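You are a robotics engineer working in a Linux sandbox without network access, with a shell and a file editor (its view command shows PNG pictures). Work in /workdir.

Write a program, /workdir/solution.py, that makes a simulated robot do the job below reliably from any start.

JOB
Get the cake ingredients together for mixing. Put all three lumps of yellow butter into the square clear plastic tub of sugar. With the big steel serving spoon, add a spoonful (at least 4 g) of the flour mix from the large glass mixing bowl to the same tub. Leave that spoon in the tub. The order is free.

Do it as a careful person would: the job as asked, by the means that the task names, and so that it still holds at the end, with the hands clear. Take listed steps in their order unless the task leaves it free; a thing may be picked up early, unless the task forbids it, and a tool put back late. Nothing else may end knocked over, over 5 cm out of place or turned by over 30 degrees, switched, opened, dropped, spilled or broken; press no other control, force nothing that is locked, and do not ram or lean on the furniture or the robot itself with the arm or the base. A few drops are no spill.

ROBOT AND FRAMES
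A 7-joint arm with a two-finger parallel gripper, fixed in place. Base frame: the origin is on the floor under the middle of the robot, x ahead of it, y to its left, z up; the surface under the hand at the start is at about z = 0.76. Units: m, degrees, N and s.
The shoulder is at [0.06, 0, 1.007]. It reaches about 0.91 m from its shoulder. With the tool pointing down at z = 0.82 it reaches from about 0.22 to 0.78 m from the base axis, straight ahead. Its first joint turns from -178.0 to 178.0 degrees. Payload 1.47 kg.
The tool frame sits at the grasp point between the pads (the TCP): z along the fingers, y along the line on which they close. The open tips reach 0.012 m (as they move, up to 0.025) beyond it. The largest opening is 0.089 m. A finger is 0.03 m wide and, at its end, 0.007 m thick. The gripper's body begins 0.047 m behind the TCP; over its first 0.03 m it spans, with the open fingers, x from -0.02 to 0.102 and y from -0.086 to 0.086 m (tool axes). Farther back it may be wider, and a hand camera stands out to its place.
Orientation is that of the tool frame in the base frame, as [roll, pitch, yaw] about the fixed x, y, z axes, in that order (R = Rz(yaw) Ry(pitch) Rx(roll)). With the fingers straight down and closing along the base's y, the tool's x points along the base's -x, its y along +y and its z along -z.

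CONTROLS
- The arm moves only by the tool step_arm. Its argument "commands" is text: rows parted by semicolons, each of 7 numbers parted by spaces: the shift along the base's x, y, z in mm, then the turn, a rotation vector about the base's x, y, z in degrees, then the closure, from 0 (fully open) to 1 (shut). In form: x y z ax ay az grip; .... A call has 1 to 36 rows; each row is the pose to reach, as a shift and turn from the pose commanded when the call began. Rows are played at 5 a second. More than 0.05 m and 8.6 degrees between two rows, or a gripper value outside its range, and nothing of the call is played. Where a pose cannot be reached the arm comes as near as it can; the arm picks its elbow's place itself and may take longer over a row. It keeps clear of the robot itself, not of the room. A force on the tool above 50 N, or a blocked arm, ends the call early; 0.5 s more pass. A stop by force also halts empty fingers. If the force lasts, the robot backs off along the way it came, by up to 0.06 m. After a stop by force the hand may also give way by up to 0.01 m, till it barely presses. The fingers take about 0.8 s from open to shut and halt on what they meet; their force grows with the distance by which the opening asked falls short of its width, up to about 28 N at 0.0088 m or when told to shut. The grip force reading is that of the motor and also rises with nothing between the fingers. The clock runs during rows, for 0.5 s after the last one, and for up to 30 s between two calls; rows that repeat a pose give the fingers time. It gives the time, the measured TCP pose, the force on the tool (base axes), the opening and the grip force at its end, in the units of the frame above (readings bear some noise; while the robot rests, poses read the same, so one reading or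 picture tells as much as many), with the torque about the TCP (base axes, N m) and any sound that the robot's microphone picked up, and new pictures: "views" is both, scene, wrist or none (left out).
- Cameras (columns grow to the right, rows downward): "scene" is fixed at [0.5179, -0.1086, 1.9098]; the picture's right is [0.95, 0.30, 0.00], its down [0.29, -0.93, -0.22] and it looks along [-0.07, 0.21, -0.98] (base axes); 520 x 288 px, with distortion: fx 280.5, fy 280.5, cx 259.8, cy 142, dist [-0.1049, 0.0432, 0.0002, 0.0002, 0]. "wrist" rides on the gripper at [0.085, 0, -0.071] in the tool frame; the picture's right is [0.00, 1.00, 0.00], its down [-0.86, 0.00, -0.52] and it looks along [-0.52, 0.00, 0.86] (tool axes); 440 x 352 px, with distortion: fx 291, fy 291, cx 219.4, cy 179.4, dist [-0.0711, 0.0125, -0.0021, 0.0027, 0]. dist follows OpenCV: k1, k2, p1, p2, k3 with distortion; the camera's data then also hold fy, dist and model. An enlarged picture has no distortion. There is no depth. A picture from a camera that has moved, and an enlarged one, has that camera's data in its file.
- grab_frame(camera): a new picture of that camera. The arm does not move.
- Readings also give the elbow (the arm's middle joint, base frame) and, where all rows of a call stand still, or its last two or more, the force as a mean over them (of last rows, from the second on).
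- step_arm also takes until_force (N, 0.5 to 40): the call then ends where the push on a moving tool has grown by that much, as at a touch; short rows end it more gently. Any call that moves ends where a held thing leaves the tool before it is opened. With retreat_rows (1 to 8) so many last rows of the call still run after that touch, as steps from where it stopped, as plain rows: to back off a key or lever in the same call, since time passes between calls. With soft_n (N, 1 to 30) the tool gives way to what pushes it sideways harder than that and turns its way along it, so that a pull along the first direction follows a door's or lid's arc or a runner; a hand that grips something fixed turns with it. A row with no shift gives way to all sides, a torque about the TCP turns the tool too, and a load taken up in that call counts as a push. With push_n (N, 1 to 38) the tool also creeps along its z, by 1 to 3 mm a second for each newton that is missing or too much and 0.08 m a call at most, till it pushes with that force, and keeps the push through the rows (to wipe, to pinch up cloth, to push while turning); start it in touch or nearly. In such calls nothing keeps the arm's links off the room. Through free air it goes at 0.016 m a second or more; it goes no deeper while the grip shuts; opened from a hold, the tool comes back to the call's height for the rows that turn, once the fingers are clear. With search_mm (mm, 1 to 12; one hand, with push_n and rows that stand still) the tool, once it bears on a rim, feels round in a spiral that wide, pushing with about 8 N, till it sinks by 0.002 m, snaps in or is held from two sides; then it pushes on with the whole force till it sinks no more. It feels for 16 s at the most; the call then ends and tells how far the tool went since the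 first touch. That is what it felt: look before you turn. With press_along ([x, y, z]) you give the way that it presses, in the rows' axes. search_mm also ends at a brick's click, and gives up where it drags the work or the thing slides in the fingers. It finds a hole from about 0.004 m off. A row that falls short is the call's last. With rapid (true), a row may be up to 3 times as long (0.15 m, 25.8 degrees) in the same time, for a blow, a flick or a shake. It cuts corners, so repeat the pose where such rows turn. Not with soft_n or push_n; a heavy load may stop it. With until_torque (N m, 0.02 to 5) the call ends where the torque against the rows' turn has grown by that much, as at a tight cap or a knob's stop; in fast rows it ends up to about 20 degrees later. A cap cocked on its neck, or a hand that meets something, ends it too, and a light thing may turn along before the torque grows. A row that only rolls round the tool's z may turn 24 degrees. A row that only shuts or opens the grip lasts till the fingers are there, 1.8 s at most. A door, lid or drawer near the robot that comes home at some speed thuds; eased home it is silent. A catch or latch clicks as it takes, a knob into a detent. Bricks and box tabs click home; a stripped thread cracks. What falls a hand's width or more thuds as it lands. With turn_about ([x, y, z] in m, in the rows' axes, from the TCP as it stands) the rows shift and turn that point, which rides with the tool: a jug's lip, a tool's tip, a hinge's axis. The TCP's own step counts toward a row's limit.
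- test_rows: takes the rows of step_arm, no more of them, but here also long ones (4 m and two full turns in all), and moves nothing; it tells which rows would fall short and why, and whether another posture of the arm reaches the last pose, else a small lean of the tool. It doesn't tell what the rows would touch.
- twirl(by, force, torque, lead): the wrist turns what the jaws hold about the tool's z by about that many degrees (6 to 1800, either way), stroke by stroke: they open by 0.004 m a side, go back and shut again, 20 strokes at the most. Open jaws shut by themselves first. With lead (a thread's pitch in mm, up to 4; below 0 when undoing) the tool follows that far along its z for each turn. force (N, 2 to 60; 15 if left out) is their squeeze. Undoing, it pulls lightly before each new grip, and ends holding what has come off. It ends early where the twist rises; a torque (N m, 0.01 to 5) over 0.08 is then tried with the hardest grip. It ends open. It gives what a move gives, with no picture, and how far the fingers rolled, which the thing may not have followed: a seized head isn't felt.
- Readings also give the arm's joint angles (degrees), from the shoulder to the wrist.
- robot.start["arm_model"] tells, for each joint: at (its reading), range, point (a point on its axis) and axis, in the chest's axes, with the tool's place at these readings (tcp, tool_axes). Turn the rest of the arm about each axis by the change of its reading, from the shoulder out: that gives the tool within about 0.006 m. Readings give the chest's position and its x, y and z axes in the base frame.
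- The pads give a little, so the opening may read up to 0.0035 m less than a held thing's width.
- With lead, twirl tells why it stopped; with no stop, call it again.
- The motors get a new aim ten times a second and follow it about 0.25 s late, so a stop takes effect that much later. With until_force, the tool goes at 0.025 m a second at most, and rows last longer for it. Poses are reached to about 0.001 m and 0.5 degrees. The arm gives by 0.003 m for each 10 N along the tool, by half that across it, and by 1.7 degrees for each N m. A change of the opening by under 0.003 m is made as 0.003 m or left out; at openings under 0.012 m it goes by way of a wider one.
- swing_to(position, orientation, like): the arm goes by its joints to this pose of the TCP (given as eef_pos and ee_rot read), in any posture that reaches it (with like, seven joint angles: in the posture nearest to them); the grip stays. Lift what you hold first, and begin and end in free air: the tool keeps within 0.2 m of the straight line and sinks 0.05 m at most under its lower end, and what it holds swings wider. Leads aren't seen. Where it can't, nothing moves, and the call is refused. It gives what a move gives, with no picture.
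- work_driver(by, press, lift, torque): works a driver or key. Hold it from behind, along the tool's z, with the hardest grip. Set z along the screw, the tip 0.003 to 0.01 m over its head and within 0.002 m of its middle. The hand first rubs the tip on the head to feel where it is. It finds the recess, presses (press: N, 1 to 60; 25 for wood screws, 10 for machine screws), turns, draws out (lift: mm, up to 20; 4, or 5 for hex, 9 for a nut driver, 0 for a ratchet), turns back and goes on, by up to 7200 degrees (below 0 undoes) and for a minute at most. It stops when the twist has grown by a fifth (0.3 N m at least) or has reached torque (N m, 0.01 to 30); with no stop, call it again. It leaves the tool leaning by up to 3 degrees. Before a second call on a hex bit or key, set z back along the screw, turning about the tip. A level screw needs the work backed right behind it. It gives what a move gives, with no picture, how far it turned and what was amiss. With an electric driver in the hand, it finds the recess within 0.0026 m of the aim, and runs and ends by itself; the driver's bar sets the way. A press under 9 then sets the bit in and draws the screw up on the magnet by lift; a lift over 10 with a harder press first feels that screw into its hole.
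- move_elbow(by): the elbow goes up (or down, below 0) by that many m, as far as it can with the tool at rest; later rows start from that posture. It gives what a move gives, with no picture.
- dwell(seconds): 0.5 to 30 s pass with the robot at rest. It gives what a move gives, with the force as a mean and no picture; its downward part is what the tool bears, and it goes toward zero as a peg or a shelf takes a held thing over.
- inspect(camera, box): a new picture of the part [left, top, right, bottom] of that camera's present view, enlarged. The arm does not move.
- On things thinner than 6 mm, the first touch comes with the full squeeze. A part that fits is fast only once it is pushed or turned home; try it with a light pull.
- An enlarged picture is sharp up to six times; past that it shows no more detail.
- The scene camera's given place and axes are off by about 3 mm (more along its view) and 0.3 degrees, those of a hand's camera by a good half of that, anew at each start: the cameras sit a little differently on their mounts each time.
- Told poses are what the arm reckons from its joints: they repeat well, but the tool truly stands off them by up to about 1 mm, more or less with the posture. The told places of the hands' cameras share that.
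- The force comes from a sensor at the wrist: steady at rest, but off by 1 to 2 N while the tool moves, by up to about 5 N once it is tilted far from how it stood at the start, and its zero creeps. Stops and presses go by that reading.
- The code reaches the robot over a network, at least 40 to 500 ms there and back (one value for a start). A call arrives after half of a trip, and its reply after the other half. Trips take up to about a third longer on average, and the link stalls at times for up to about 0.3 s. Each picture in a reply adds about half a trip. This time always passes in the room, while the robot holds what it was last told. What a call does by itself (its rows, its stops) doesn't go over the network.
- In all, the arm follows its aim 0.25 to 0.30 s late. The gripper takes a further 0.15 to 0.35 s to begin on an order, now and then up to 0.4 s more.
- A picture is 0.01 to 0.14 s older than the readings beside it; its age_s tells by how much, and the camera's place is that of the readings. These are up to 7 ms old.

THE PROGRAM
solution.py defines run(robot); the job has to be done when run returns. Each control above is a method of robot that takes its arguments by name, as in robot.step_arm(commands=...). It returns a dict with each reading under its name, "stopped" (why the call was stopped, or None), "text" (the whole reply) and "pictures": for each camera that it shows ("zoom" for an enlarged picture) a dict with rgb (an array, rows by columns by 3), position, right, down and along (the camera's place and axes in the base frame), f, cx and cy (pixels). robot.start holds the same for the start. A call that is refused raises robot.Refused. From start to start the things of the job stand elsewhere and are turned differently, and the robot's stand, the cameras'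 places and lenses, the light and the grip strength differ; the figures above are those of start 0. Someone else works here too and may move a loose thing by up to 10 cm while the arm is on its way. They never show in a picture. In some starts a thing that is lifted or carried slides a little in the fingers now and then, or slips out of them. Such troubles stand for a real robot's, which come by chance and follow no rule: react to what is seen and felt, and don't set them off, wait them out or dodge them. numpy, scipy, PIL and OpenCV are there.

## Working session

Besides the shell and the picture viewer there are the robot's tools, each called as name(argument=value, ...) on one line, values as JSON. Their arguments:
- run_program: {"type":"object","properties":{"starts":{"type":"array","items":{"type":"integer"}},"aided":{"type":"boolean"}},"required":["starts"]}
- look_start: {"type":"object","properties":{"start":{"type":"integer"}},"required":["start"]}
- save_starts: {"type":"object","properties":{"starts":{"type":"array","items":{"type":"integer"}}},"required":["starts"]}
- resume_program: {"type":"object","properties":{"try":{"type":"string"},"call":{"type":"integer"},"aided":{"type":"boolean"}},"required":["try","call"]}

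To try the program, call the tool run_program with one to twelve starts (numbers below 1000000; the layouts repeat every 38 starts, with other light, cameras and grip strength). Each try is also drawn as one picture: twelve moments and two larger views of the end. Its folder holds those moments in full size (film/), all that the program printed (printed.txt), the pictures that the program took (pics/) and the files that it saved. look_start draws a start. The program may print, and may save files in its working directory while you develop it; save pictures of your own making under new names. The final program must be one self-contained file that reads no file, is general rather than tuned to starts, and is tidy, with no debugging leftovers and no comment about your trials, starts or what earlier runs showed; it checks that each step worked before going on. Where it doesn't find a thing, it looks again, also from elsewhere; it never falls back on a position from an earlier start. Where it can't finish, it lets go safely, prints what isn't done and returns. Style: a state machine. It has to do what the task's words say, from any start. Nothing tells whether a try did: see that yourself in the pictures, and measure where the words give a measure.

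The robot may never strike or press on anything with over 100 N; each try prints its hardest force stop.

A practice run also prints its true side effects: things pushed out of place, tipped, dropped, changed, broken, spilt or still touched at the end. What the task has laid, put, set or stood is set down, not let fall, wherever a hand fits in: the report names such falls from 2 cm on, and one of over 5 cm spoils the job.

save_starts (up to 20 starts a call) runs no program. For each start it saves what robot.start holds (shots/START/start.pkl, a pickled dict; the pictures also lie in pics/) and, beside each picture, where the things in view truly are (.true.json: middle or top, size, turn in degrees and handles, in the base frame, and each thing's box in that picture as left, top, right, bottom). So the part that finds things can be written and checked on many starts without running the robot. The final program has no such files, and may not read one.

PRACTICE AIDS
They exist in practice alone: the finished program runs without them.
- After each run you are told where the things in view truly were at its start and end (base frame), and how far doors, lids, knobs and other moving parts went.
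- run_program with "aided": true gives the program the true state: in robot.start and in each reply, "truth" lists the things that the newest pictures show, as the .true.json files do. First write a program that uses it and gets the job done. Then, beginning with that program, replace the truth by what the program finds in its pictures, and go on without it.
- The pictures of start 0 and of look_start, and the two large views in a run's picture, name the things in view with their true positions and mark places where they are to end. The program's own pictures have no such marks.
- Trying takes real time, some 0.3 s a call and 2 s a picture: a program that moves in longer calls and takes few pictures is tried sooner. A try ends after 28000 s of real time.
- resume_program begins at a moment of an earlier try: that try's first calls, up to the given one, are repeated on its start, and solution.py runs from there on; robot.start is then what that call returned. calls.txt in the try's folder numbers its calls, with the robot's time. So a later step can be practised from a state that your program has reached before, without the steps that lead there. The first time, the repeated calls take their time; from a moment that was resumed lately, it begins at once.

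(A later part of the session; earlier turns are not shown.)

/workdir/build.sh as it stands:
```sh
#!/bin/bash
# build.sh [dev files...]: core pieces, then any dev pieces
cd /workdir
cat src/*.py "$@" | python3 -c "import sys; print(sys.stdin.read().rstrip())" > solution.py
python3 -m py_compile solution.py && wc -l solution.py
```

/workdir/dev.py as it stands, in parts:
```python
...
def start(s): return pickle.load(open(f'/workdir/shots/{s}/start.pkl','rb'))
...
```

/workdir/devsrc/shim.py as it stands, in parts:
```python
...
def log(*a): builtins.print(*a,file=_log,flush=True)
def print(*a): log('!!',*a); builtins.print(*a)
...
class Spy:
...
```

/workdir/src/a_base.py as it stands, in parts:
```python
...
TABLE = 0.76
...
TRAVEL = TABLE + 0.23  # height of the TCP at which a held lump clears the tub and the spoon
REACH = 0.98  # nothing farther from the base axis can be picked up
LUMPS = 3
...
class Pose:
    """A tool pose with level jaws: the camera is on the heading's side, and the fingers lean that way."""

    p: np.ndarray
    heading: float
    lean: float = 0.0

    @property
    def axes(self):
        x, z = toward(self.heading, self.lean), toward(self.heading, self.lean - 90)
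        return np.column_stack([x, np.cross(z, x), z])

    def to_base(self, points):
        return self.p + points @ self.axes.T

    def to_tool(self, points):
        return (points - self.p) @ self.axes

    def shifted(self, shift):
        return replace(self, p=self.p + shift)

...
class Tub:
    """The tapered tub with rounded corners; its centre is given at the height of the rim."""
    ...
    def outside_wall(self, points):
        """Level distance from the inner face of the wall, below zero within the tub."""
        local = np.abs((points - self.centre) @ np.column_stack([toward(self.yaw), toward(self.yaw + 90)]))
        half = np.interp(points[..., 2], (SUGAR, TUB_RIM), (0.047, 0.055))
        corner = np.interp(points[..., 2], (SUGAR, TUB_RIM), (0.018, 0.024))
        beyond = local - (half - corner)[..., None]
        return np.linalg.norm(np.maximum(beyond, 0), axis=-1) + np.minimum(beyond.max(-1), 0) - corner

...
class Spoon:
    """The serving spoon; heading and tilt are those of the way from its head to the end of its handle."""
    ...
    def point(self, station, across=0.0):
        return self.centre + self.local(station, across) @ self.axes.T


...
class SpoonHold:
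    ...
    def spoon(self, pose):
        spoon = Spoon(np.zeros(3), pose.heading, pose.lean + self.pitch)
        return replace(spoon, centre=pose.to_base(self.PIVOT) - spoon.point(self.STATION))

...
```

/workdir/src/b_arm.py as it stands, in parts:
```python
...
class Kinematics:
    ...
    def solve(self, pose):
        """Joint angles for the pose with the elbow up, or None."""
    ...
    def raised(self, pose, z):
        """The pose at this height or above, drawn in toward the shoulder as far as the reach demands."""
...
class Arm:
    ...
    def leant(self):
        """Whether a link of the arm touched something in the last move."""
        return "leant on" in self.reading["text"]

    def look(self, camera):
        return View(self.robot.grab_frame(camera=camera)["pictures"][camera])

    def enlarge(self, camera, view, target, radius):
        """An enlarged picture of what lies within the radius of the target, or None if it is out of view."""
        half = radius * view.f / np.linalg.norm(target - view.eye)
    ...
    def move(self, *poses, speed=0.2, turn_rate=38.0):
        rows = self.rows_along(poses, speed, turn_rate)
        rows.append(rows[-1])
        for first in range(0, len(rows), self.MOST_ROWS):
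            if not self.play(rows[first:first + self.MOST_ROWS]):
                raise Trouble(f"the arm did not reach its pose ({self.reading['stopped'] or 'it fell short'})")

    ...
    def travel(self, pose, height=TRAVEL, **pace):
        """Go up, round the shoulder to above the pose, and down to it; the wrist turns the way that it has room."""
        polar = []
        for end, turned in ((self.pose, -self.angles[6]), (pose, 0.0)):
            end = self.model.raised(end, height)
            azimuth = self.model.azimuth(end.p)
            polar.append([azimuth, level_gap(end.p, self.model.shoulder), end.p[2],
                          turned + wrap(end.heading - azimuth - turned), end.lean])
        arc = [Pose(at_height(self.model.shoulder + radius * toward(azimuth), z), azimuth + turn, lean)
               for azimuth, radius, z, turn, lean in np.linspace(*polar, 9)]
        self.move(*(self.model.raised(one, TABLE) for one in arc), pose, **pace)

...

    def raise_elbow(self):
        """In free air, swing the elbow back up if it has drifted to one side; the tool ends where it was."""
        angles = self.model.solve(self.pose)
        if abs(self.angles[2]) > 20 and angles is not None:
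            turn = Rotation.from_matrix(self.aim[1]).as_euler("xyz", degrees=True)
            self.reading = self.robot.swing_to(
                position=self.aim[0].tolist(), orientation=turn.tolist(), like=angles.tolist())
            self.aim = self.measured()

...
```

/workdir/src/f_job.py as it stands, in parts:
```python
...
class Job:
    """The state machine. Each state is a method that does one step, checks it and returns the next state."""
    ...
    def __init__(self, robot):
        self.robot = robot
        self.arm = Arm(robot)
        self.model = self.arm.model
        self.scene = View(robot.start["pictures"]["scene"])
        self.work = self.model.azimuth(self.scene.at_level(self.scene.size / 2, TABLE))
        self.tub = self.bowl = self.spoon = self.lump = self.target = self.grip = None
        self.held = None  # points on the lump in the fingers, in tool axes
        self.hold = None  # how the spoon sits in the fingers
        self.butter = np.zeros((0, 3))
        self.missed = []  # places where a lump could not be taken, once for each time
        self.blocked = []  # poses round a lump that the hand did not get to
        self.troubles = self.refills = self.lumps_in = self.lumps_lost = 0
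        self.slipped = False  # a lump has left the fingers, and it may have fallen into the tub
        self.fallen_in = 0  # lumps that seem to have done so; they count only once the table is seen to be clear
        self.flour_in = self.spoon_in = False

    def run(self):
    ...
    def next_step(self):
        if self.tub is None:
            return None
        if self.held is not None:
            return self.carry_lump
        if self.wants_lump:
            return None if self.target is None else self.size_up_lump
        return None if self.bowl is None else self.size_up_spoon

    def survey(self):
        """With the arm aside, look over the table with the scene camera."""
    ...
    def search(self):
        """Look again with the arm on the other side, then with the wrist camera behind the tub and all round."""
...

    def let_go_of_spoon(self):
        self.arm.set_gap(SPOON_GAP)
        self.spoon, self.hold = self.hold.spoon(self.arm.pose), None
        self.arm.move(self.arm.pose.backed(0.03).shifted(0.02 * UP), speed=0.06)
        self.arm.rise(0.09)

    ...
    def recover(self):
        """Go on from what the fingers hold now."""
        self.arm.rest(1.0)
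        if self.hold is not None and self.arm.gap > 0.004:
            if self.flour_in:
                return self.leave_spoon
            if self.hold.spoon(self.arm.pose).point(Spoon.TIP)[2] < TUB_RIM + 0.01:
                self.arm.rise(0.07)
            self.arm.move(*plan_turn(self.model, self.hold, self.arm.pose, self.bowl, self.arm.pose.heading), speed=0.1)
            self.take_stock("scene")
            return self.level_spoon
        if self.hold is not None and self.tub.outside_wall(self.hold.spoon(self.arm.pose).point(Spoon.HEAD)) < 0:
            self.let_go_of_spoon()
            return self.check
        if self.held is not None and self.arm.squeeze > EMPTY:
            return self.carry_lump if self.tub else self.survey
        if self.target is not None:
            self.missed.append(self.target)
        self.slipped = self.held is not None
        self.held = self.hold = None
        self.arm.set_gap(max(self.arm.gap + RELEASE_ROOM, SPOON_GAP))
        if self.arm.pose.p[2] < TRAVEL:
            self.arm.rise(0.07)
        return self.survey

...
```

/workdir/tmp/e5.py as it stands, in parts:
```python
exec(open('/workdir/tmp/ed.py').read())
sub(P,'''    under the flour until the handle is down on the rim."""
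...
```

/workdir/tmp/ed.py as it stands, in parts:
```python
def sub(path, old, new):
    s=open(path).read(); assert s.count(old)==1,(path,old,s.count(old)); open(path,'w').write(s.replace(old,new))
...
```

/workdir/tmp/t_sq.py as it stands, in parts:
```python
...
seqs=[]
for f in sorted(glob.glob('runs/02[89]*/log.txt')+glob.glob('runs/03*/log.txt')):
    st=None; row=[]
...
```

```bash
cd /workdir; cat > tmp/t_flip.py <<'E'
import re,glob,collections,numpy as np
c=collections.Counter(); n=0; worst=collections.defaultdict(list)
for f in sorted(glob.glob('runs/02[5-9]*/log.txt')+glob.glob('runs/0[34]*/log.txt')):
    st=None; seen=set(); n+=1
    for l in open(f):
        if l.startswith('STATE'): st=l.split()[1]
        m=re.search(r' q(\[.*?\])',l)
        if m and st:
            q=eval(m[1]); worst[st].append(q)
            if abs(q[4])>90 and st not in seen:
                seen.add(st); c[st]+=1; print(f[5:17],st,q)
print(n,c)
for st,q in worst.items():
    q=np.array(q); print(st.ljust(14),q.min(0),q.max(0))
E
python3 tmp/t_flip.py | tail -70; sed -i "s#glob.glob('runs/02\[89\]\*/log.txt')+glob.glob('runs/03\*/log.txt')#glob.glob('runs/039*/log.txt')+glob.glob('runs/04*/log.txt')#" tmp/t_sq.py; python3 tmp/t_sq.py; python3 - <<'E'
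import pickle
s=pickle.load(open('/workdir/shots/0/start.pkl','rb'))
print(s['arm_model']['range'])
E
```

```text
028_start115 grip_lump [48, 21, -3, 122, -115, 28, 139]
028_start115 pour [-46, 9, 74, 128, 100, 10, -118]
030_start118 leave_spoon [47, -3, -16, 144, 98, 0, -99]
033_start139 pour [7, -15, 3, 148, 99, 35, -124]
033_start139 leave_spoon [7, -6, 4, 148, 103, 32, -131]
035_start153 grip_lump [53, 28, -10, 118, -98, 22, 129]
035_start153 pour [-4, 2, 31, 129, 91, 14, -104]
038_start168 leave_spoon [32, -23, -15, 161, 97, 4, -110]
039_start176 pour [-42, 6, 61, 126, 110, 6, -122]
039_start176 leave_spoon [-43, 38, 74, 118, 96, -24, -125]
039_start176 check [3, 51, 71, 25, 119, -96, -168]
039_start176 recover [3, 51, 71, 25, 119, -96, -168]
039_start176 survey [-126, 24, 76, 81, 153, -83, -157]
93 Counter({'pour': 4, 'leave_spoon': 4, 'grip_lump': 2, 'check': 1, 'recover': 1, 'survey': 1})
survey         [-126  -47 -133   81  -42  -83 -157] [ 45  32  76 118 153  88  35]
size_up_spoon  [-97   4 -42  68 -17  54 -12] [48 33 50 96 25 65 11]
grip_spoon     [-102   18  -25   72  -26   11  -59] [ 59  48  24 119  25  67 103]
scoop          [-95  29 -12  40 -12  60 -35] [48 59 14 90 10 82 80]
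level_spoon    [-100   -1  -23   34  -22   57 -138] [ 51  55  30 118  28  98  87]
carry_spoon    [ -78  -22  -13   34  -16   60 -115] [ 66  55  41 138  19 100 122]
size_up_lump   [-56 -63 -35  29 -34  42 -30] [ 93  58  70 160  37  74  19]
grip_lump      [ -61  -40 -128   23 -122  -47 -140] [165  86  42 167  83 106 149]
recover        [ -59  -44  -70   23  -45  -96 -168] [118  74  71 163 119 107  93]
carry_lump     [ -73  -25  -50   30  -24   18 -124] [ 90  58  44 140  20 103 121]
release_lump   [ -74  -26  -49   21  -26   23 -129] [ 78  60  45 153  26 109 121]
pour           [ -46  -38  -39   48  -57  -24 -135] [ 98  58  74 166 110 110 152]
leave_spoon    [-104  -46  -31   43  -59  -47 -149] [ 92  56 111 167 115 111 154]
check          [ -72  -38  -26   25  -25  -96 -168] [ 66  51  95 129 119  73  17]
give_up        [-72 -22 -27  40 -12  62  -5] [  5  52   0 118  16  75  10]
search         [-28 -29 -32  38 -17  59 -20] [ 96  44  43 122  25  79  13]
refill         [-75  24 -35  63 -40  51  86] [ 66  49  -6  97 -12  77 111]
039_start175 38.1>38.7:0.6 33.4>36.8:8.8 | 33.5>36.8:8.8 33.5>36.8:8.8 33.5>36.8:8.8 33.5>36.8:8.5 33.5>36.8:8.7
039_start176 36.8>36.6:0.5 32.0>34.4:8.3 | 32.1>34.4:8.6 32.1>34.4:8.5 32.1>34.4:9.0 32.1>34.4:9.0 32.1>34.4:9.0
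039_start178 37.3>37.1:0.6 32.6>35.1:5.7 | 32.7>35.1:6.1 32.7>35.1:5.9 32.7>34.7:5.0 32.7>34.7:5.3 32.7>34.7:5.4
039_start179 54.6>54.8:0.5 49.8>52.0:4.7 47.5>51.2:9.8 | 47.5>51.2:9.9 47.5>51.2:10.2 47.5>51.2:10.0 47.5>51.2:9.5 47.5>51.2:9.6
039_start179 40.4>40.8:1.2 36.0>38.8:7.4 | 36.1>38.8:7.0 36.1>38.8:7.3 36.1>38.8:6.6 36.1>38.8:7.2 36.1>38.8:7.6
039_start182 40.0>40.0:0.7 35.4>38.4:7.1 | 35.3>38.4:7.0 35.3>38.4:7.5 35.3>38.4:7.4 35.3>38.4:7.6 35.3>38.4:6.7
039_start183 36.0>36.5:1.0 31.6>34.5:7.5 | 31.5>34.5:7.4 31.5>34.5:7.3 31.5>34.5:6.3 31.5>34.5:6.2 31.5>34.5:6.4
039_start184 35.5>36.0:1.3 31.2>34.4:7.6 | 31.3>34.4:8.0 31.3>34.4:7.9 31.3>34.4:7.9 31.3>34.4:7.8 31.3>34.4:7.9
36 first stride result [4.7   4.875 5.575 6.625 7.45  8.125 9.225 9.56  9.7  ]
peak [ 8.1  8.2  8.2  8.3  8.4  8.5  8.8  8.8  9.   9.3  9.6  9.7 10.2 10.5]
[[-175.0, 175.0], [-116.0, 118.0], [-175.0, 175.0], [-3.0, 181.0], [-175.0, 175.0], [-95.0, 178.0], [-175.0, 175.0]]
```

```bash
cd /workdir; ls devsrc; cat tmp/ed.py; for f in devsrc/*; do echo "== $f"; [ $f != devsrc/shim.py ] && head -30 $f | cut -c1-220; done | head -120; sed -n 125,135p runs/039_start176/calls.txt | cut -c1-150
```

```text
collect.py
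force_refill.py
shim.py
spoon_only.py
weigh.py
def sub(path, old, new):
    s=open(path).read(); assert s.count(old)==1,(path,old,s.count(old)); open(path,'w').write(s.replace(old,new))
def between(path, a, b, new):
    s=open(path).read(); i=s.index(a); j=s.index(b,i) if b else len(s); open(path,'w').write(s[:i]+new+s[j:])
A,B,C,D,P,J=['/workdir/src/'+n for n in ('a_base.py','b_arm.py','c_view.py','d_find.py','e_plan.py','f_job.py')]
== devsrc/collect.py
import pickle, traceback
def run(robot):
    log=open('log.txt','w'); data={}
    T=robot.start['truth']
    def things(n): return [t for t in T if n in t['name']]
    arm=Arm(robot); K=arm.model
    def keep(name,v):
        if v is not None: data[name]=dict(view={k:(x if k!='rgb' else (x*255).round().astype(np.uint8)) for k,x in v.__dict__.items()},angles=arm.angles,pose=arm.pose.__dict__)
    try:
        scene=View(robot.start['pictures']['scene'])
        work=K.azimuth(scene.at_level(scene.matrix[:2,2],TABLE))
        az=work-80 if work>-30 else work+80
        arm.travel(Pose(at_height(K.shoulder+0.42*toward(az),1.1),az,10)); print('parked',arm.angles,file=log); arm.raise_elbow(); print(arm.reading['text'],file=log)
        r=robot.grab_frame(camera='scene'); T=r['truth']; data['truth']=T; scene=View(r['pictures']['scene']); keep('scene',scene)
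        print('work',work,arm.angles,file=log)
        tub=np.array(things('tub')[0]['centre']); bowl=np.array(things('bowl')[0]['centre']); sp=things('spoon')[0]
        keep('ztub',arm.enlarge('scene',scene,tub,0.13)); keep('zbowl',arm.enlarge('scene',scene,bowl,0.18))
        for k,t in enumerate(things('butter')): keep(f'zlump{k}',arm.enlarge('scene',scene,np.array(t['centre']),0.07))
        h=sp['yaw']+180; c=np.array(sp['centre'])+0.03*toward(h,33)
        for k,side in enumerate((-0.08,0.08,0)):
            p=K.raised(Pose.viewing(c,0.22,h,35).shifted(side*toward(h+90)),0.98)
            arm.travel(p) if k==0 else arm.move(p)
            keep(f'spoon{k}',arm.look('wrist')); print('spoon',p,arm.angles,file=log)
        p=K.raised(Pose.viewing(at_height(tub,TUB_RIM),0.22,K.azimuth(tub),20),TRAVEL); arm.travel(p); keep('tub0',arm.look('wrist'))
        p=Pose(at_height(tub,0.96),K.azimuth(tub)+40,20); arm.travel(p); keep('tub1',arm.look('wrist'))
        for k,t in enumerate(things('butter')):
            c=np.array(t['centre'])
            for lean in (20,35,50):
                p=Pose.viewing(c,0.31,K.azimuth(c),lean)
                if K.reaches(p): break
== devsrc/force_refill.py

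_fl=find_load; _cnt=[0]
def find_load(*a,**k):
    _cnt[0]+=1
    return None if _cnt[0] in FAILS else _fl(*a,**k)
FAILS=(1,)
== devsrc/shim.py
== devsrc/spoon_only.py

def SETUP(job): job.lumps_in=3
== devsrc/weigh.py

def SETUP(job):
    global SETTLE
    job.lumps_in=3
    k=int(1e4*job.robot.start['pictures']['scene']['rgb'].mean())%4
    SETTLE=(14,24,30,36)[k]; builtins.print('SETTLE',SETTLE)
def _stop(self): builtins.print('tilt',self.hold.spoon(self.arm.pose).tilt); return None
Job.pour=_stop
125 275.8 s grab_frame
126 278.8 s step_arm
127 282.3 s step_arm
128 283.8 s step_arm
129 285.3 s step_arm
130 287.4 s step_arm
131 289.9 s step_arm
132 292.6 s step_arm
133 294.3 s dwell
134 295.1 s step_arm
135 300.5 s step_arm
```

```bash
cd /workdir; cp -r src tmp/src_039; cat > tmp/e1.py <<'E'
exec(open('/workdir/tmp/ed.py').read())
sub(B,'''        return "leant on" in self.reading["text"]
''','''        return "leant on" in self.reading["text"]

    @property
    def flipped(self):
        """Whether the wrist has turned over, to the side where it cannot bend far enough to point the tool down."""
        return abs(self.angles[4]) > 90 and self.angles[5] < 0
''')
sub(B,'''the wrist turns the way that it has room."""
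        polar = []
''','''the wrist turns the way that it has room."""
        if self.flipped:
            self.move(self.model.raised(self.pose, FREE_AIR), **pace)
            self.restore_posture()
        polar = []
''')
sub(B,'''    def raise_elbow(self):
        """In free air, swing the elbow back up if it has drifted to one side; the tool ends where it was."""
        angles = self.model.solve(self.pose)
        if abs(self.angles[2]) > 20 and angles is not None:
''','''    def restore_posture(self):
        """In free air, swing back an elbow that has drifted aside or a flipped wrist; the tool ends where it was."""
        angles = self.model.solve(self.pose)
        if (abs(self.angles[2]) > 20 or self.flipped) and angles is not None:
''')
s=open(J).read().replace('raise_elbow','restore_posture'); open(J,'w').write(s)
sub(A,'''REACH = 0.98''','''FREE_AIR = TABLE + 0.36  # height of the TCP at which the arm may swing into another posture
REACH = 0.98''')
sub(J,'''        self.flour_in = self.spoon_in = False
''','''        self.spoon_left = False  # the spoon was let go of within the tub
        self.flour_in = self.spoon_in = False
''')
sub(J,'''            return None if self.target is None else self.size_up_lump
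''','''            return None if self.target is None else self.size_up_lump
        if self.spoon_left:
            return self.check
''')
sub(J,'''        self.spoon, self.hold = self.hold.spoon(self.arm.pose), None
''','''        self.spoon_left = self.head_in_tub
        self.spoon, self.hold = self.hold.spoon(self.arm.pose), None
''')
sub(J,'''        if self.hold is not None and self.tub.outside_wall(self.hold.spoon(self.arm.pose).point(Spoon.HEAD)) < 0:
''','''        if self.hold is not None and self.head_in_tub:
''')
sub(J,'''    def let_go_of_spoon(self):
''','''    @property
    def head_in_tub(self):
        return self.tub.outside_wall(self.hold.spoon(self.arm.pose).point(Spoon.HEAD)) < 0

    def let_go_of_spoon(self):
''')
E
python3 tmp/e1.py; cat > devsrc/resume_check.py <<'E'

def run(robot):
    log(sorted(robot.start.keys()))
    robot.start.setdefault('pictures',{})
    robot.start['pictures']=dict(robot.start['pictures'] or {},scene=robot.grab_frame(camera='scene')['pictures']['scene'])
    spy=Spy(robot); job=spy.job=Job(spy)
    job.arm.asked=0.03
    job.tub=Tub(np.array([0.595,0.137,0.902]),-14.0); job.lumps_in=3; job.flour_in=True; job.spoon_left=True
    job.spoon=Spoon(np.array([0.625,0.154,0.87]),30.0,46.0)
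    job.survey=job.check
    job.run()
E
./build.sh devsrc/shim.py devsrc/resume_check.py
```

```text
1652 solution.py
```

resume_program(try="runs/039_start176", call=131)

```text
start 176: the program ran to its end; ended at 301 s after 5 calls; force stops 0; side effects: none; picture: runs/040_start176/film.png
truly, at the start (base frame, m): butter piece middle [0.341, 0.056, 0.784], turned -122.0 degrees; clear plastic tub middle [0.595, 0.137, 0.831], turned 166.0 degrees; butter piece middle [0.467, 0.323, 0.789], turned 178.0 degrees; butter piece middle [0.448, 0.14, 0.782], turned 43.0 degrees; steel serving spoon middle [0.702, -0.11, 0.833], turned -173.0 degrees; large glass mixing bowl middle [0.654, -0.117, 0.813], turned -90.0 degrees
truly, at the end (base frame, m): butter piece middle [0.619, 0.151, 0.811], turned -79.0 degrees; clear plastic tub middle [0.595, 0.138, 0.831], turned 166.0 degrees; butter piece middle [0.604, 0.125, 0.791], turned 120.0 degrees; butter piece middle [0.591, 0.17, 0.798], turned -169.0 degrees; steel serving spoon middle [0.625, 0.154, 0.87], turned -150.0 degrees; large glass mixing bowl middle [0.654, -0.117, 0.813], turned -90.0 degrees; salt mill plunger middle [0.718, 0.3, 0.878], slid to -0.0 (shut 0.0, open 0.016); steel salt mill middle [0.718, 0.3, 0.812], turned -90.0 degrees; baking powder lid middle [0.794, -0.048, 0.857], turned -105.0 degrees; strawberry middle [0.776, 0.21, 0.781], turned 8.0 degrees; strawberry middle [0.797, 0.178, 0.78], turned -134.0 degrees; strawberry middle [0.794, 0.228, 0.784], turned 71.0 degrees; strawberry middle [0.817, 0.164, 0.788], turned -168.0 degrees; strawberry middle [0.78, 0.254, 0.781], turned 33.0 degrees; gold butter wrapper middle [0.798, 0.051, 0.788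], turned -112.0 degrees; white baking powder tub middle [0.794, -0.048, 0.81], turned -105.0 degrees
truly, parts that move: salt mill plunger slides from 0 (shut) to 16 (open) mm: -0 at the start, -0 to -0 on the way, -0 at the end
Done: the butter, a spoonful of flour and the spoon are in the tub.
```

```bash
cd /workdir; cut -c1-250 runs/040_start176/log.txt; ./build.sh; python3 tmp/endpics.py '039*'; cat src/c_view.py src/d_find.py
```

```text
['arm_model', 'chest axes', 'chest position', 'ee_rot', 'eef_pos', 'elbow', 'finger_gap', 'ft_force', 'grasp_force', 'joint angles', "joints allow a turn about the tool's z of", 'moment', 'pictures', 'stopped', 'text', 'time']
STATE check cpu 2.5
  1 step_arm t293.2 p[0.5395, 0.1258, 1.1206] rot[179.7, -42.3, 31.3] F[-0.1, 1.4, 0.1] gap 0.0888 sq 0.1 ask 0.0888 q[-62, 43, 115, 100, 124, -60, -154] 
  2 swing_to t298.9 p[0.5393, 0.1246, 1.1203] rot[179.7, -42.5, 31.2] F[0.1, 1.7, 0.3] gap 0.0888 sq 0.0 q[-17, -26, 24, 131, 42, 39, -48] 
  3 step_arm t301.1 p[0.5167, 0.1177, 1.1141] rot[-179.9, -34.7, 14.3] F[-0.1, 1.2, 0.0] gap 0.0888 sq 0.1 ask 0.0888 q[-27, -32, 34, 131, 30, 45, -22] 
  4 grab_frame wrist
   -> 
!! Done: the butter, a spoonful of flour and the spoon are in the tub.
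1597 solution.py
# ---------------------------------------------------------------- seeing


class View:
    """A picture together with its camera."""

    def __init__(self, picture):
        self.rgb = picture["rgb"].astype(np.float32) / 255
        self.size = np.array(self.rgb.shape[1::-1])
        self.eye = np.array(picture["position"], float)
        self.axes = np.column_stack([picture["right"], picture["down"], picture["along"]])
        self.f = picture["f"]
        self.matrix = np.array([[self.f, 0, picture["cx"]], [0, picture.get("fy", self.f), picture["cy"]], [0, 0, 1]])
        self.dist = np.array(picture.get("dist", np.zeros(5)), float)

    def project(self, points):
        local = (points - self.eye) @ self.axes
        depth = np.maximum(local[..., 2], 1e-3)
        x, y = np.clip(local[..., 0] / depth, -1.5, 1.5), np.clip(local[..., 1] / depth, -1.5, 1.5)
        k1, k2, p1, p2, k3 = self.dist
        r2 = x * x + y * y
        gain = 1 + r2 * (k1 + r2 * (k2 + r2 * k3))
        bent = np.stack([x * gain + 2 * p1 * x * y + p2 * (r2 + 2 * x * x),
                         y * gain + 2 * p2 * x * y + p1 * (r2 + 2 * y * y)], -1)
        return bent * np.diag(self.matrix)[:2] + self.matrix[:2, 2]

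    def rays(self, pixels):
        flat = cv2.undistortPoints(np.reshape(pixels, (-1, 1, 2)).astype(float), self.matrix, self.dist)[:, 0]
        return normalised(np.column_stack([flat, np.ones(len(flat))]) @ self.axes.T)

    def at_level(self, pixel, z):
        ray = self.rays(pixel)[0]
        return self.eye + ray * (z - self.eye[2]) / min(ray[2], -1e-3)

    def contains(self, pixels, border=0):
        return ((pixels >= border) & (pixels <= self.size - 1 - border)).all(-1)

    def sample(self, image, points, outside=0.0):
        """Values of a one-channel image, of this picture's size, where it shows the points."""
        pixels = self.project(points)
        flat = pixels.reshape(-1, 2).T[::-1]
        return ndimage.map_coordinates(image, flat, np.float32, order=1, cval=outside).reshape(pixels.shape[:-1])

    def cover(self, *bodies):
        """A mask of what these bodies, each given as points, take up in the picture."""
        mask = np.zeros(self.rgb.shape[:2], np.float32)
        for points in bodies:
            cv2.fillConvexPoly(mask, cv2.convexHull(self.project(points).astype(np.int32)), 1.0)
        return mask

    def smooth(self, sigma=0.8):
        return cv2.GaussianBlur(self.rgb, (0, 0), sigma)


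class Plan:
    """A square, level map round a centre, on to which pictures are laid."""

    def __init__(self, centre, radius, step):
        self.step = step
        ticks = np.arange(-round(radius / step), round(radius / step) + 1) * step
        x, y = np.meshgrid(ticks, ticks)
        self.points = at_height(centre, 0) + np.stack([x, y, np.zeros_like(x)], -1)

    def lay(self, view, image, z):
        pixels = view.project(self.points + z * UP).astype(np.float32)
        return cv2.remap(image.astype(np.float32), pixels, None, cv2.INTER_LINEAR)

    def mean_over(self, image, offsets):
        """For each place, the mean of the map at these offsets from it."""
        cells = np.round(offsets[:, :2] / self.step).astype(int)
        half = np.abs(cells).max()
        kernel = np.zeros((2 * half + 1, 2 * half + 1), np.float32)
        np.add.at(kernel, (cells[:, 1] + half, cells[:, 0] + half), 1 / len(cells))
        return cv2.filter2D(image.astype(np.float32), -1, kernel, borderType=cv2.BORDER_CONSTANT)

    def peaks(self, score, spacing, least):
        """Row and column of the local maxima within reach, the highest first."""
        top = (score == ndimage.maximum_filter(score, int(2 * spacing / self.step))) & (score > least)
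        top &= np.linalg.norm(self.points, axis=-1) < REACH
        return sorted(map(tuple, np.argwhere(top)), key=lambda cell: -score[cell])


def disc(radius):
    return cv2.getStructuringElement(cv2.MORPH_ELLIPSE, (2 * int(round(radius)) + 1,) * 2)


def rings(*radii):
    return np.vstack([radius * toward(np.arange(0, 360, 6)) for radius in radii])


def ramp(values, low, high):
    return np.clip((values - low) / (high - low), 0, 1).astype(np.float32)


def edges(rgb):
    """For each colour, by what share it changes from one pixel to the next."""
    logs = np.log(rgb + 0.1)
    return np.hypot(cv2.Sobel(logs, -1, 1, 0), cv2.Sobel(logs, -1, 0, 1)) / 8


def climb(score, first, steps):
    """The values near the first ones that give the highest score, and that score."""
    simplex = np.vstack([np.zeros(len(first)), np.eye(len(first))])
    fit = minimize(lambda x: -score(first + x * steps), simplex[0], method="Nelder-Mead",
                   options={"initial_simplex": simplex, "xatol": 0.05, "fatol": 0.002})
    return first + fit.x * steps, -fit.fun


def hue(rgb):
    """From 0 for red to 1 for yellow; neither shade nor sheen changes it."""
    red, green, blue = np.moveaxis(rgb, -1, 0)
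    return (green - blue) / np.maximum(red - blue, 0.02)


def wood_mask(rgb):
    red, blue, tone = rgb[..., 0], rgb[..., 2], hue(rgb)
    return (red - blue > 0.13 * red + 0.02) & (tone > 0.1) & (tone < 0.62) & (red > 0.2)


def wood_median(rgb, values, usual):
    """The median of some values over the wood in a picture, which tells the picture's colour cast."""
    wood = wood_mask(rgb) & (rgb[..., 0] < 0.98)
    return np.median(values[wood]) if wood.mean() > 0.02 else usual


def cooled(rgb):
    """The picture without a warm cast, as far as both its wood and its brightest things show one."""
    wood = np.array([wood_median(rgb, rgb[..., channel], usual) for channel, usual in enumerate(WOOD)]) / WOOD
    white = np.percentile(rgb, 99, axis=(0, 1)) + 0.01
    return rgb * np.maximum(np.minimum(wood[0] / wood, (white[0] / white) ** 2), 1)


def yellowness(rgb):
    """How much yellower than the wood a pixel is: about 0.12 for butter, also where it is overexposed."""
    red, green, blue = np.moveaxis(rgb, -1, 0)
    table = wood_median(rgb, hue(rgb), 0.36)
    pale = ((red > 0.92 * green) & (red > blue)) * ramp(blue / (green + 0.01), 0.3, 0.45)
    blown = ramp(np.minimum(red, green), 0.93, 0.98) * ramp(green - blue, 0.0, 0.04)
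    return np.maximum(pale * (green - blue - table * (red - blue)) / (red + 0.1), 0.13 * blown).astype(np.float32)


def glare(rgb):
    """Near 1 where a pixel is so bright that it has no colour left but the picture's cast."""
    return ramp(rgb.min(-1), 0.66, 0.82)


def butter_mask(rgb):
    return (yellowness(rgb) > 0.05) | (glare(rgb) > 0.5)


def greyness(rgb):
    """Near 1 for flour, sugar and steel; near 0 for wood and for dark or coloured things."""
    spread = (rgb.max(-1) - rgb.min(-1)) / (rgb.max(-1) + 0.02)
    return ramp(spread, 0.45, 0.25) * ramp(rgb.max(-1), 0.2, 0.3)


def likely_places(view, hidden):
    """Places in the scene picture that look like lumps, like the tub and like the bowl, the likeliest first."""
    plan = Plan(np.zeros(2), REACH + 0.1, 0.005)

    def ranked(score, z, spacing, least):
        places = [at_height(plan.points[cell], z) for cell in plan.peaks(score, spacing, least)]
        return [place for place in places if not hidden(place)]

    rgb = plan.lay(view, view.rgb, TABLE + 0.026)
    yellow, around = np.maximum(yellowness(rgb), 0.08 * glare(rgb)), rings(0.04, 0.048)
    wood = wood_mask(rgb) & (yellow < 0.06)
    wood_around = plan.mean_over(wood, around)
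    core = cv2.blur(cv2.erode(rgb[..., 1], disc(1)), (3, 3))
    brighter = core * wood_around / (plan.mean_over(rgb[..., 1] * wood, around) + 0.01)
    lump = cv2.GaussianBlur(yellow, (0, 0), 1.4) - np.maximum(plan.mean_over(yellow, around), 0)
    lump *= ramp(wood_around, 0.2, 0.8) * ramp(brighter, 1.0, 1.5)

    neutral = cooled(view.rgb)
    rgb = plan.lay(view, neutral, TABLE + 0.07)
    cool = ramp(rgb[..., 2] / (rgb[..., 0] + 0.02), 0.3, 0.9) * ramp(rgb[..., 2] / (rgb[..., 0] + 0.02), 1.4, 1.2)
    around = rings(0.1, 0.11)
    tub = plan.mean_over(cool, rings(0.015, 0.03, 0.045)) - plan.mean_over(cool, around)
    tub *= plan.mean_over(wood_mask(rgb), around) * plan.mean_over(greyness(rgb), rings(0.015, 0.03, 0.045))

    rgb = plan.lay(view, neutral, FLOUR)
    flour = greyness(rgb) * (rgb[..., 0] > 0.93 * rgb.max(-1))
    bowl = plan.mean_over(flour, rings(0.02, 0.04, 0.06, 0.075)) ** 2 - plan.mean_over(flour, rings(0.125, 0.14))
    return ranked(lump, TABLE + 0.024, 0.022, 0.03), ranked(tub, TUB_RIM, 0.07, 0.03), ranked(bowl, FLOUR, 0.1, 0.3)


def find_tub(view, near, radius, screens=()):
    """The tub within the radius of a place, found by the outer edge of its pale rim; None if it is not there.

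    The screens are bodies that hide a part of the picture.
    """
    lip, half = TUB_RIM - 0.005, 0.0642
    hidden = cv2.dilate(view.cover(*screens), disc(3))
    rgb = view.smooth()
    blue = np.log(rgb[..., 2] + 0.1)
    coolness = np.log(rgb[..., 2] + 0.1) - np.log(rgb[..., 0] + 0.1)
    coolness += max(-0.72 - wood_median(rgb, coolness, -0.8), 0)

    def share(values, band=0.0015):
        middle = np.array([values[0], values[1], values[3]])
        on, out = (middle + Tub.outline(values[2], half + side * band) for side in (-1, 1))
        brighter = np.tanh((view.sample(blue, on, np.nan) - view.sample(blue, out, np.nan)) / 0.3)
        pale = ramp(np.abs(view.sample(coolness, on) - 0.03), 0.45, 0.25)
        seen = 1 - view.sample(hidden, on)
        return np.mean(np.nan_to_num(brighter * pale) * seen) / max(seen.mean(), 0.55) - ((values[3] - lip) / 0.03) ** 2

    plan = Plan(near, radius + 0.09, 0.002)
    laid, yaws = plan.lay(view, np.clip(blue, -1.2, 0) + np.clip(coolness, -0.6, 0.1), lip), np.arange(0, 90, 6)
    scores = np.array([plan.mean_over(laid, Tub.outline(yaw, half - 0.003))
                       - plan.mean_over(laid, Tub.outline(yaw, half + 0.003)) for yaw in yaws])
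    within = np.linalg.norm((plan.points - near)[..., :2], axis=-1) < radius
    starts = [np.array([*plan.points[cell][:2], yaws[scores[(..., *cell)].argmax()], lip])
              for cell in plan.peaks(scores.max(0) * within, 0.008, 0.0)[:15]]
    if not starts:
        return None
    steps = np.array([0.002, 0.002, 3, 0.003])
    rough, _ = climb(lambda values: share(values, 0.003), max(starts, key=lambda values: share(values, 0.003)), steps)
    values, score = climb(share, rough, steps / 2)
    return Tub(at_height(values, TUB_RIM), wrap(values[2], 90)) if score > 0.42 else None


def find_lumps(view):
    """Sightings of everything on the table with a lump's colour, size, shape and smooth face."""
    rgb, z = view.smooth(0.7), TABLE + 0.024
    coloured, rough = glare(rgb) < 1, edges(rgb)[..., 1]
    yellow = coloured & (yellowness(rgb) > 0.075)
    bright = rgb[..., 1] / wood_median(rgb, rgb[..., 1], 0.35)
    mask = ndimage.binary_fill_holes(ndimage.binary_opening(butter_mask(rgb), disc(1)))
    depth = ndimage.distance_transform_edt(mask)
    labels, _ = ndimage.label(mask)
    found = []
    for label, box in enumerate(ndimage.find_objects(labels), 1):
        blob = labels[box] == label
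        corner = np.array([box[1].start, box[0].start])
        place = view.at_level(corner + np.array(blob.shape[::-1]) / 2, z)
        scale = view.f / ((place - view.eye) @ view.axes[:, 2])
        thickest = depth[box][blob].max()
        if not 0.011 < thickest / scale < 0.04:
            continue
        cores, count = ndimage.label(blob & (depth[box] > 0.7 * thickest))
        owner = cores[tuple(ndimage.distance_transform_edt(cores == 0, return_indices=True)[1])]
        for core in range(1, count + 1):
            part = np.pad(blob & (owner == core), 1).astype(np.uint8)
            part = cv2.morphologyEx(part, cv2.MORPH_OPEN, disc(0.4 * thickest))[1:-1, 1:-1] > 0
            pixels = np.argwhere(part)[:, ::-1] + corner
            if not 0.0007 < len(pixels) / scale**2 < 0.0042:
                continue
            if yellow[box][part].sum() < 0.3 * max(coloured[box][part].sum(), 0.3 * len(pixels)):
                continue
            face = part & (depth[box] > 0.004 * scale)
            if rough[box][face].mean() * scale > 46 or np.median(bright[box][face]) < 0.85:
                continue
            outline = cv2.convexHull(pixels.astype(np.int32))[:, 0]
            if len(pixels) > 0.85 * cv2.contourArea(outline):
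                found.append(Sighting(view, outline, view.at_level(pixels.mean(0), z)))
    return found


@dataclass
class Sighting:
    """A lump's outline in one picture."""

    view: View
    outline: np.ndarray
    centre: np.ndarray

    def planes(self):
        """Outward normals of planes through the camera that touch the outline."""
        rays = self.view.rays(self.outline)
        middle = normalised(rays.mean(0))
        first = normalised(np.cross(middle, self.view.axes[:, 1]))
        sideways = toward(np.arange(0, 360, 12))[:, :2] @ np.array([first, np.cross(middle, first)])
        spread = (rays / (rays @ middle)[:, None]) @ sideways.T
        whole = self.view.contains(self.outline[spread.argmax(0)], border=2)
        return normalised(sideways - np.outer(spread.max(0) + 0.5 / self.view.f, middle))[whole]

    def lump(self):
        """The rounded block on the table that touches these planes; it is taken to be about as tall as long."""
        normals = self.planes()

        def block(values):
            height = 1.08 * max(values[3:])
            return Lump(at_height(values, TABLE + height), 1000 * values[2], (*values[3:], height))

        def misses(values):
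            guess = block(values)
            gaps = normals @ (guess.centre - self.view.eye) + guess.extent(normals)
            return 1000 * np.r_[gaps, 0.2 * (values[3:] - 0.021)]

        fits = [least_squares(misses, [*self.centre[:2], yaw / 1000, 0.023, 0.019], loss="soft_l1", x_scale=0.001)
                for yaw in (0, 45, 90, 135)]
        return block(min(fits, key=lambda fit: fit.cost).x)


def find_bowl(view, near, radius):
    """The likeliest middle of the glass bowl's rim within the radius of a place, and how well it fits."""
    rgb = view.smooth()
    blue = np.log(rgb[..., 2] + 0.1)

    def share(values, band):
        on, out = (values + rings(BOWL_RADIUS + side * band) for side in (-1, 1))
        step = view.sample(blue, on, np.nan) - view.sample(blue, out, np.nan)
        return np.mean(np.nan_to_num(np.tanh(step / 0.15))) - ((values[2] - BOWL_RIM) / 0.03) ** 2

    plan = Plan(near, radius + 0.12, 0.002)
    laid = plan.lay(view, np.clip(blue, -1.2, 0), BOWL_RIM)
    scores = plan.mean_over(laid, rings(BOWL_RADIUS - 0.003)) - plan.mean_over(laid, rings(BOWL_RADIUS + 0.003))
    within = np.linalg.norm((plan.points - near)[..., :2], axis=-1) < radius
    starts = [at_height(plan.points[cell], BOWL_RIM) for cell in plan.peaks(scores * within, 0.006, 0.0)[:15]]
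    rough = max(starts + [at_height(near, BOWL_RIM)], key=lambda values: share(values, 0.003))
    values, score = climb(lambda values: share(values, 0.002), rough, np.full(3, 0.002))
    return at_height(values, BOWL_RIM), score


class Handle:
    """Tells how well the spoon's handle, a pale strip that widens toward its end, fits a picture."""

    STATIONS = np.arange(-0.03, 0.115, 0.005)

    def __init__(self, view):
        self.view = view
        self.blue = np.log(view.smooth(0.7)[..., 2] + 0.1)

    def shade(self, points):
        return self.view.sample(self.blue, points, np.nan)

    def sides(self, spoon, stations=STATIONS, shifts=np.zeros(3)):
        """How much paler it is than what lies on both sides; one value for each shift of the spoon."""
        half = spoon.half_width(stations)
        across = np.vstack([np.outer([-0.6, -0.3, 0, 0.3, 0.6], half), half + 0.0012, -half - 0.0012])
        shades = self.shade(shifts[..., None, None, :] + spoon.point(stations, across))
        steps = shades[..., :5, :].mean(-2, keepdims=True) - shades[..., 5:, :]
        return np.nan_to_num(np.tanh(steps / 0.3)).mean((-2, -1))

    def match(self, spoon):
        across = np.array([[-0.003], [0], [0.003]])
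        before, beyond = (self.shade(spoon.point(spoon.END - 0.001 + side * np.arange(0.001, 0.008, 0.001), across))
                          for side in (-1, 1))
        return 0.8 * self.sides(spoon) + 0.2 * np.nan_to_num(np.tanh((before.mean() - beyond.mean()) / 0.6))


def find_spoon(view, bowl):
    """The likeliest spoon that stands in the bowl with its handle on the rim, and how well it fits."""
    handle = Handle(view)

    def resting(values):
        return Spoon.resting(bowl, BOWL_RADIUS - 0.006, TABLE + 0.006, *values)

    def fit(values):
        return handle.match(resting(values)) - ((values[2] - 0.07) / 0.14) ** 2

    guesses = []
    for heading in range(0, 360, 3):
        offsets = np.arange(-0.03, 0.031, 0.002)
        shifts = np.outer(offsets, toward(heading + 90))
        scores = handle.sides(resting((heading, 0, 0.07)), handle.STATIONS[:-4:2], shifts)
        guesses.append((scores.max(), heading, offsets[scores.argmax()]))
    starts = [np.array([heading, offset, station]) for _, heading, offset in sorted(guesses)[-4:]
              for station in np.arange(0.012, 0.105, 0.004)]
    values, score = climb(fit, max(starts, key=fit), np.array([2, 0.002, 0.003]))
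    return resting(values), score


def find_load(view, pose, hold, least=0.52):
    """How the spoon, which may have slid from this hold, sits in the fingers; None if it carries no flour.

    Between the fingers the head mirrors the shaded foot of a heap, as a dark band right behind the bright neck.
    """
    shade = np.log(view.smooth(0.7).max(-1) + 0.05)
    across = np.arange(-0.004, 0.0041, 0.001)[:, None, None] + np.array([[-0.002], [0], [0.002]])

    def darkening(guess):
        neck, band = (view.sample(shade, guess.spoon(pose).point(np.arange(*stations, 0.002), across), np.nan)
                      for stations in ((-0.046, -0.028), (-0.056, -0.05)))
        return np.nan_to_num(neck.mean((1, 2), keepdims=True) - band).mean((1, 2)).max()

    best = max(map(SpoonHold, np.arange(hold.pitch - 9, 38, 0.5)), key=darkening)
    return best if darkening(best) > least else None


def shows_handle(view, tub, heading):
    """Whether a strip as wide as the handle, and unlike what lies on both sides, stands out of the tub this way."""
    stations = np.arange(0.06, 0.116, 0.004)
    half = Spoon.half_width(stations)
    across = np.vstack([np.outer([-0.7, 0, 0.7], half), half + 0.003, -half - 0.003])
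    guesses = grid(heading + np.arange(-24, 25, 6), np.arange(-0.03, 0.031, 0.002), (0.01, 0.03, 0.05))
    spoons = [Spoon.resting(tub.centre, 0.064, SUGAR + 0.01, *guess) for guess in guesses]
    points = np.array([spoon.point(stations, across) for spoon in spoons])
    channels = np.log(view.smooth(0.7) + 0.1).transpose(2, 0, 1)
    colours = np.stack([view.sample(channel, points, np.nan) for channel in channels], -1)
    from_sides = np.linalg.norm(colours[:, :3, None] - colours[:, None, 3:], axis=-1).mean(1).min(1)
    between_sides = np.linalg.norm(colours[:, 3] - colours[:, 4], axis=-1)
    return np.nan_to_num(np.tanh((from_sides - 0.5 * between_sides) / 0.25)).mean(-1).max() > 0.6


def shows_butter(view, lump):
    """Whether the picture shows butter where the lump should be, be it upright or on its side."""
    core = at_height(lump.centre, TABLE + 0.018) + [0.5, 0.5, 0.3] * (lump.surface() - lump.centre)
    return view.sample(butter_mask(view.smooth()).astype(np.float32), core).mean() > 0.7


def butter_in(view, tub):
    """Places on the tub's floor that the picture shows covered with butter, one for each 0.25 square cm."""
    places = tub.spot(0, 0, SUGAR + 0.028) + grid(*[np.arange(-0.07, 0.071, 0.005)] * 2, [0])
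    places = places[tub.outside_wall(places) < 0.004]
    return places[view.sample(yellowness(view.smooth(1.5)), places) > 0.06]


def clutter(view, but_for=None):
    """Where the picture shows anything but smooth wood and the one given lump, with a margin."""
    rgb = view.smooth()
    taken = (~wood_mask(rgb) | (edges(rgb).max(-1) > 0.07) | (yellowness(rgb) > 0.06)).astype(np.uint8)
    margin = 0.005 * view.f / (view.eye[2] - TABLE)
    if but_for is not None:
        outline = cv2.convexHull(view.project(but_for.surface()).astype(np.int32))
        cv2.fillConvexPoly(taken, outline, 0)
        cv2.polylines(taken, [outline], True, 0, int(2 * margin) + 4)
    return cv2.dilate(cv2.morphologyEx(taken, cv2.MORPH_CLOSE, disc(2 * margin)), disc(margin)).astype(np.float32)
```

View /workdir/tmp/m.png

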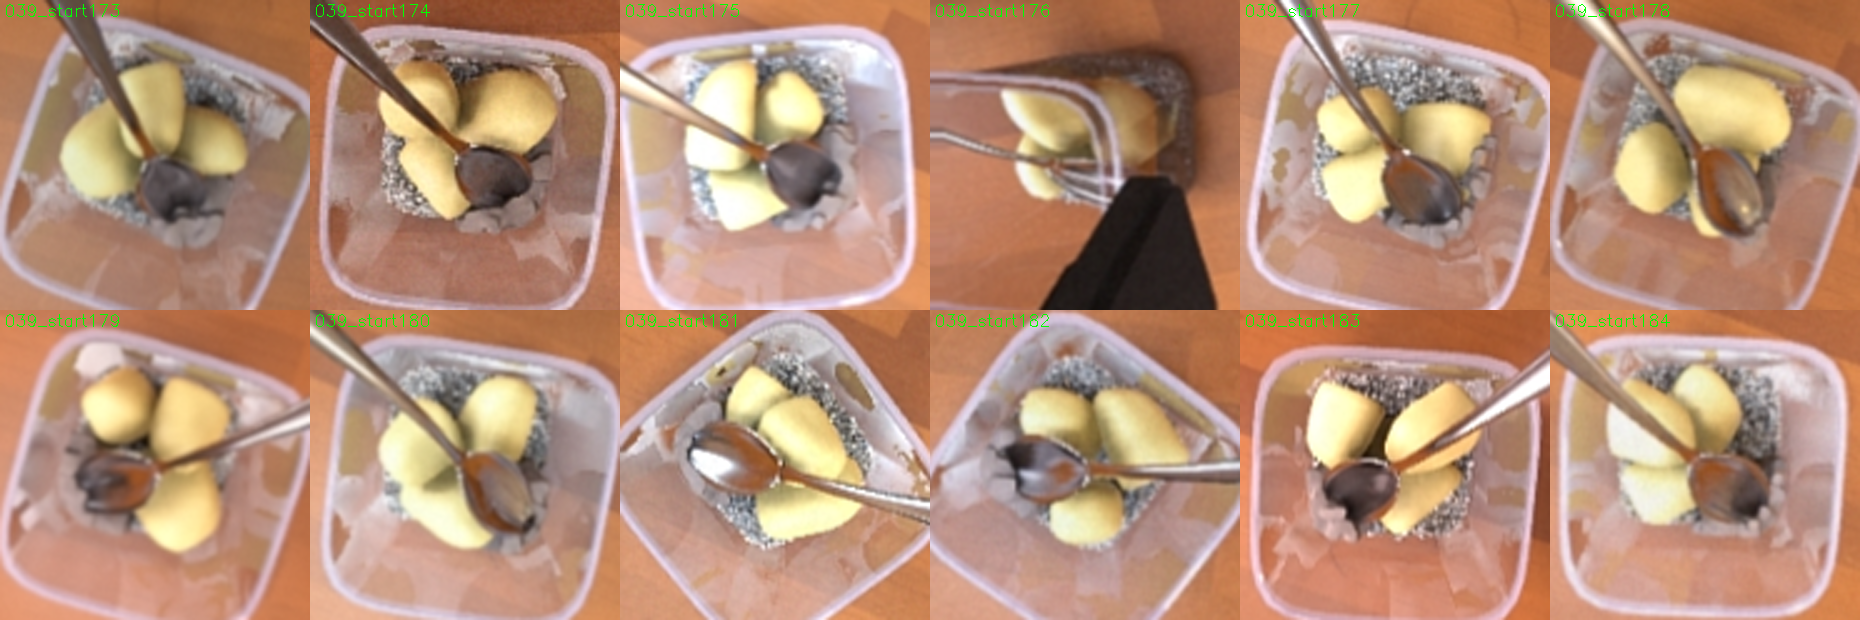

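```bash
cd /workdir; ./build.sh; awk 'length>120{print FILENAME": "FNR}' solution.py; python3 - <<'E'
import ast,re,collections
s=open('solution.py').read(); t=ast.parse(s)
names=collections.Counter(re.findall(r'[A-Za-z_]\w*',s))
defs=set()
for n in ast.walk(t):
    if isinstance(n,(ast.FunctionDef,ast.ClassDef)): defs.add(n.name)
    if isinstance(n,ast.Name) and isinstance(n.ctx,ast.Store): defs.add(n.id)
    if isinstance(n,ast.Attribute) and isinstance(n.ctx,ast.Store): defs.add(n.attr)
    if isinstance(n,(ast.Import,ast.ImportFrom)): defs|={a.asname or a.name for a in n.names}
print([d for d in defs if names[d]<2])
E
grep -n -i -E "truth|open\(|pickle|debug|trial|log\(" solution.py | grep -v "np.log"; tail -5 solution.py
```

```text
1597 solution.py
[]
        return None


def run(robot):
    Job(robot).run()
```

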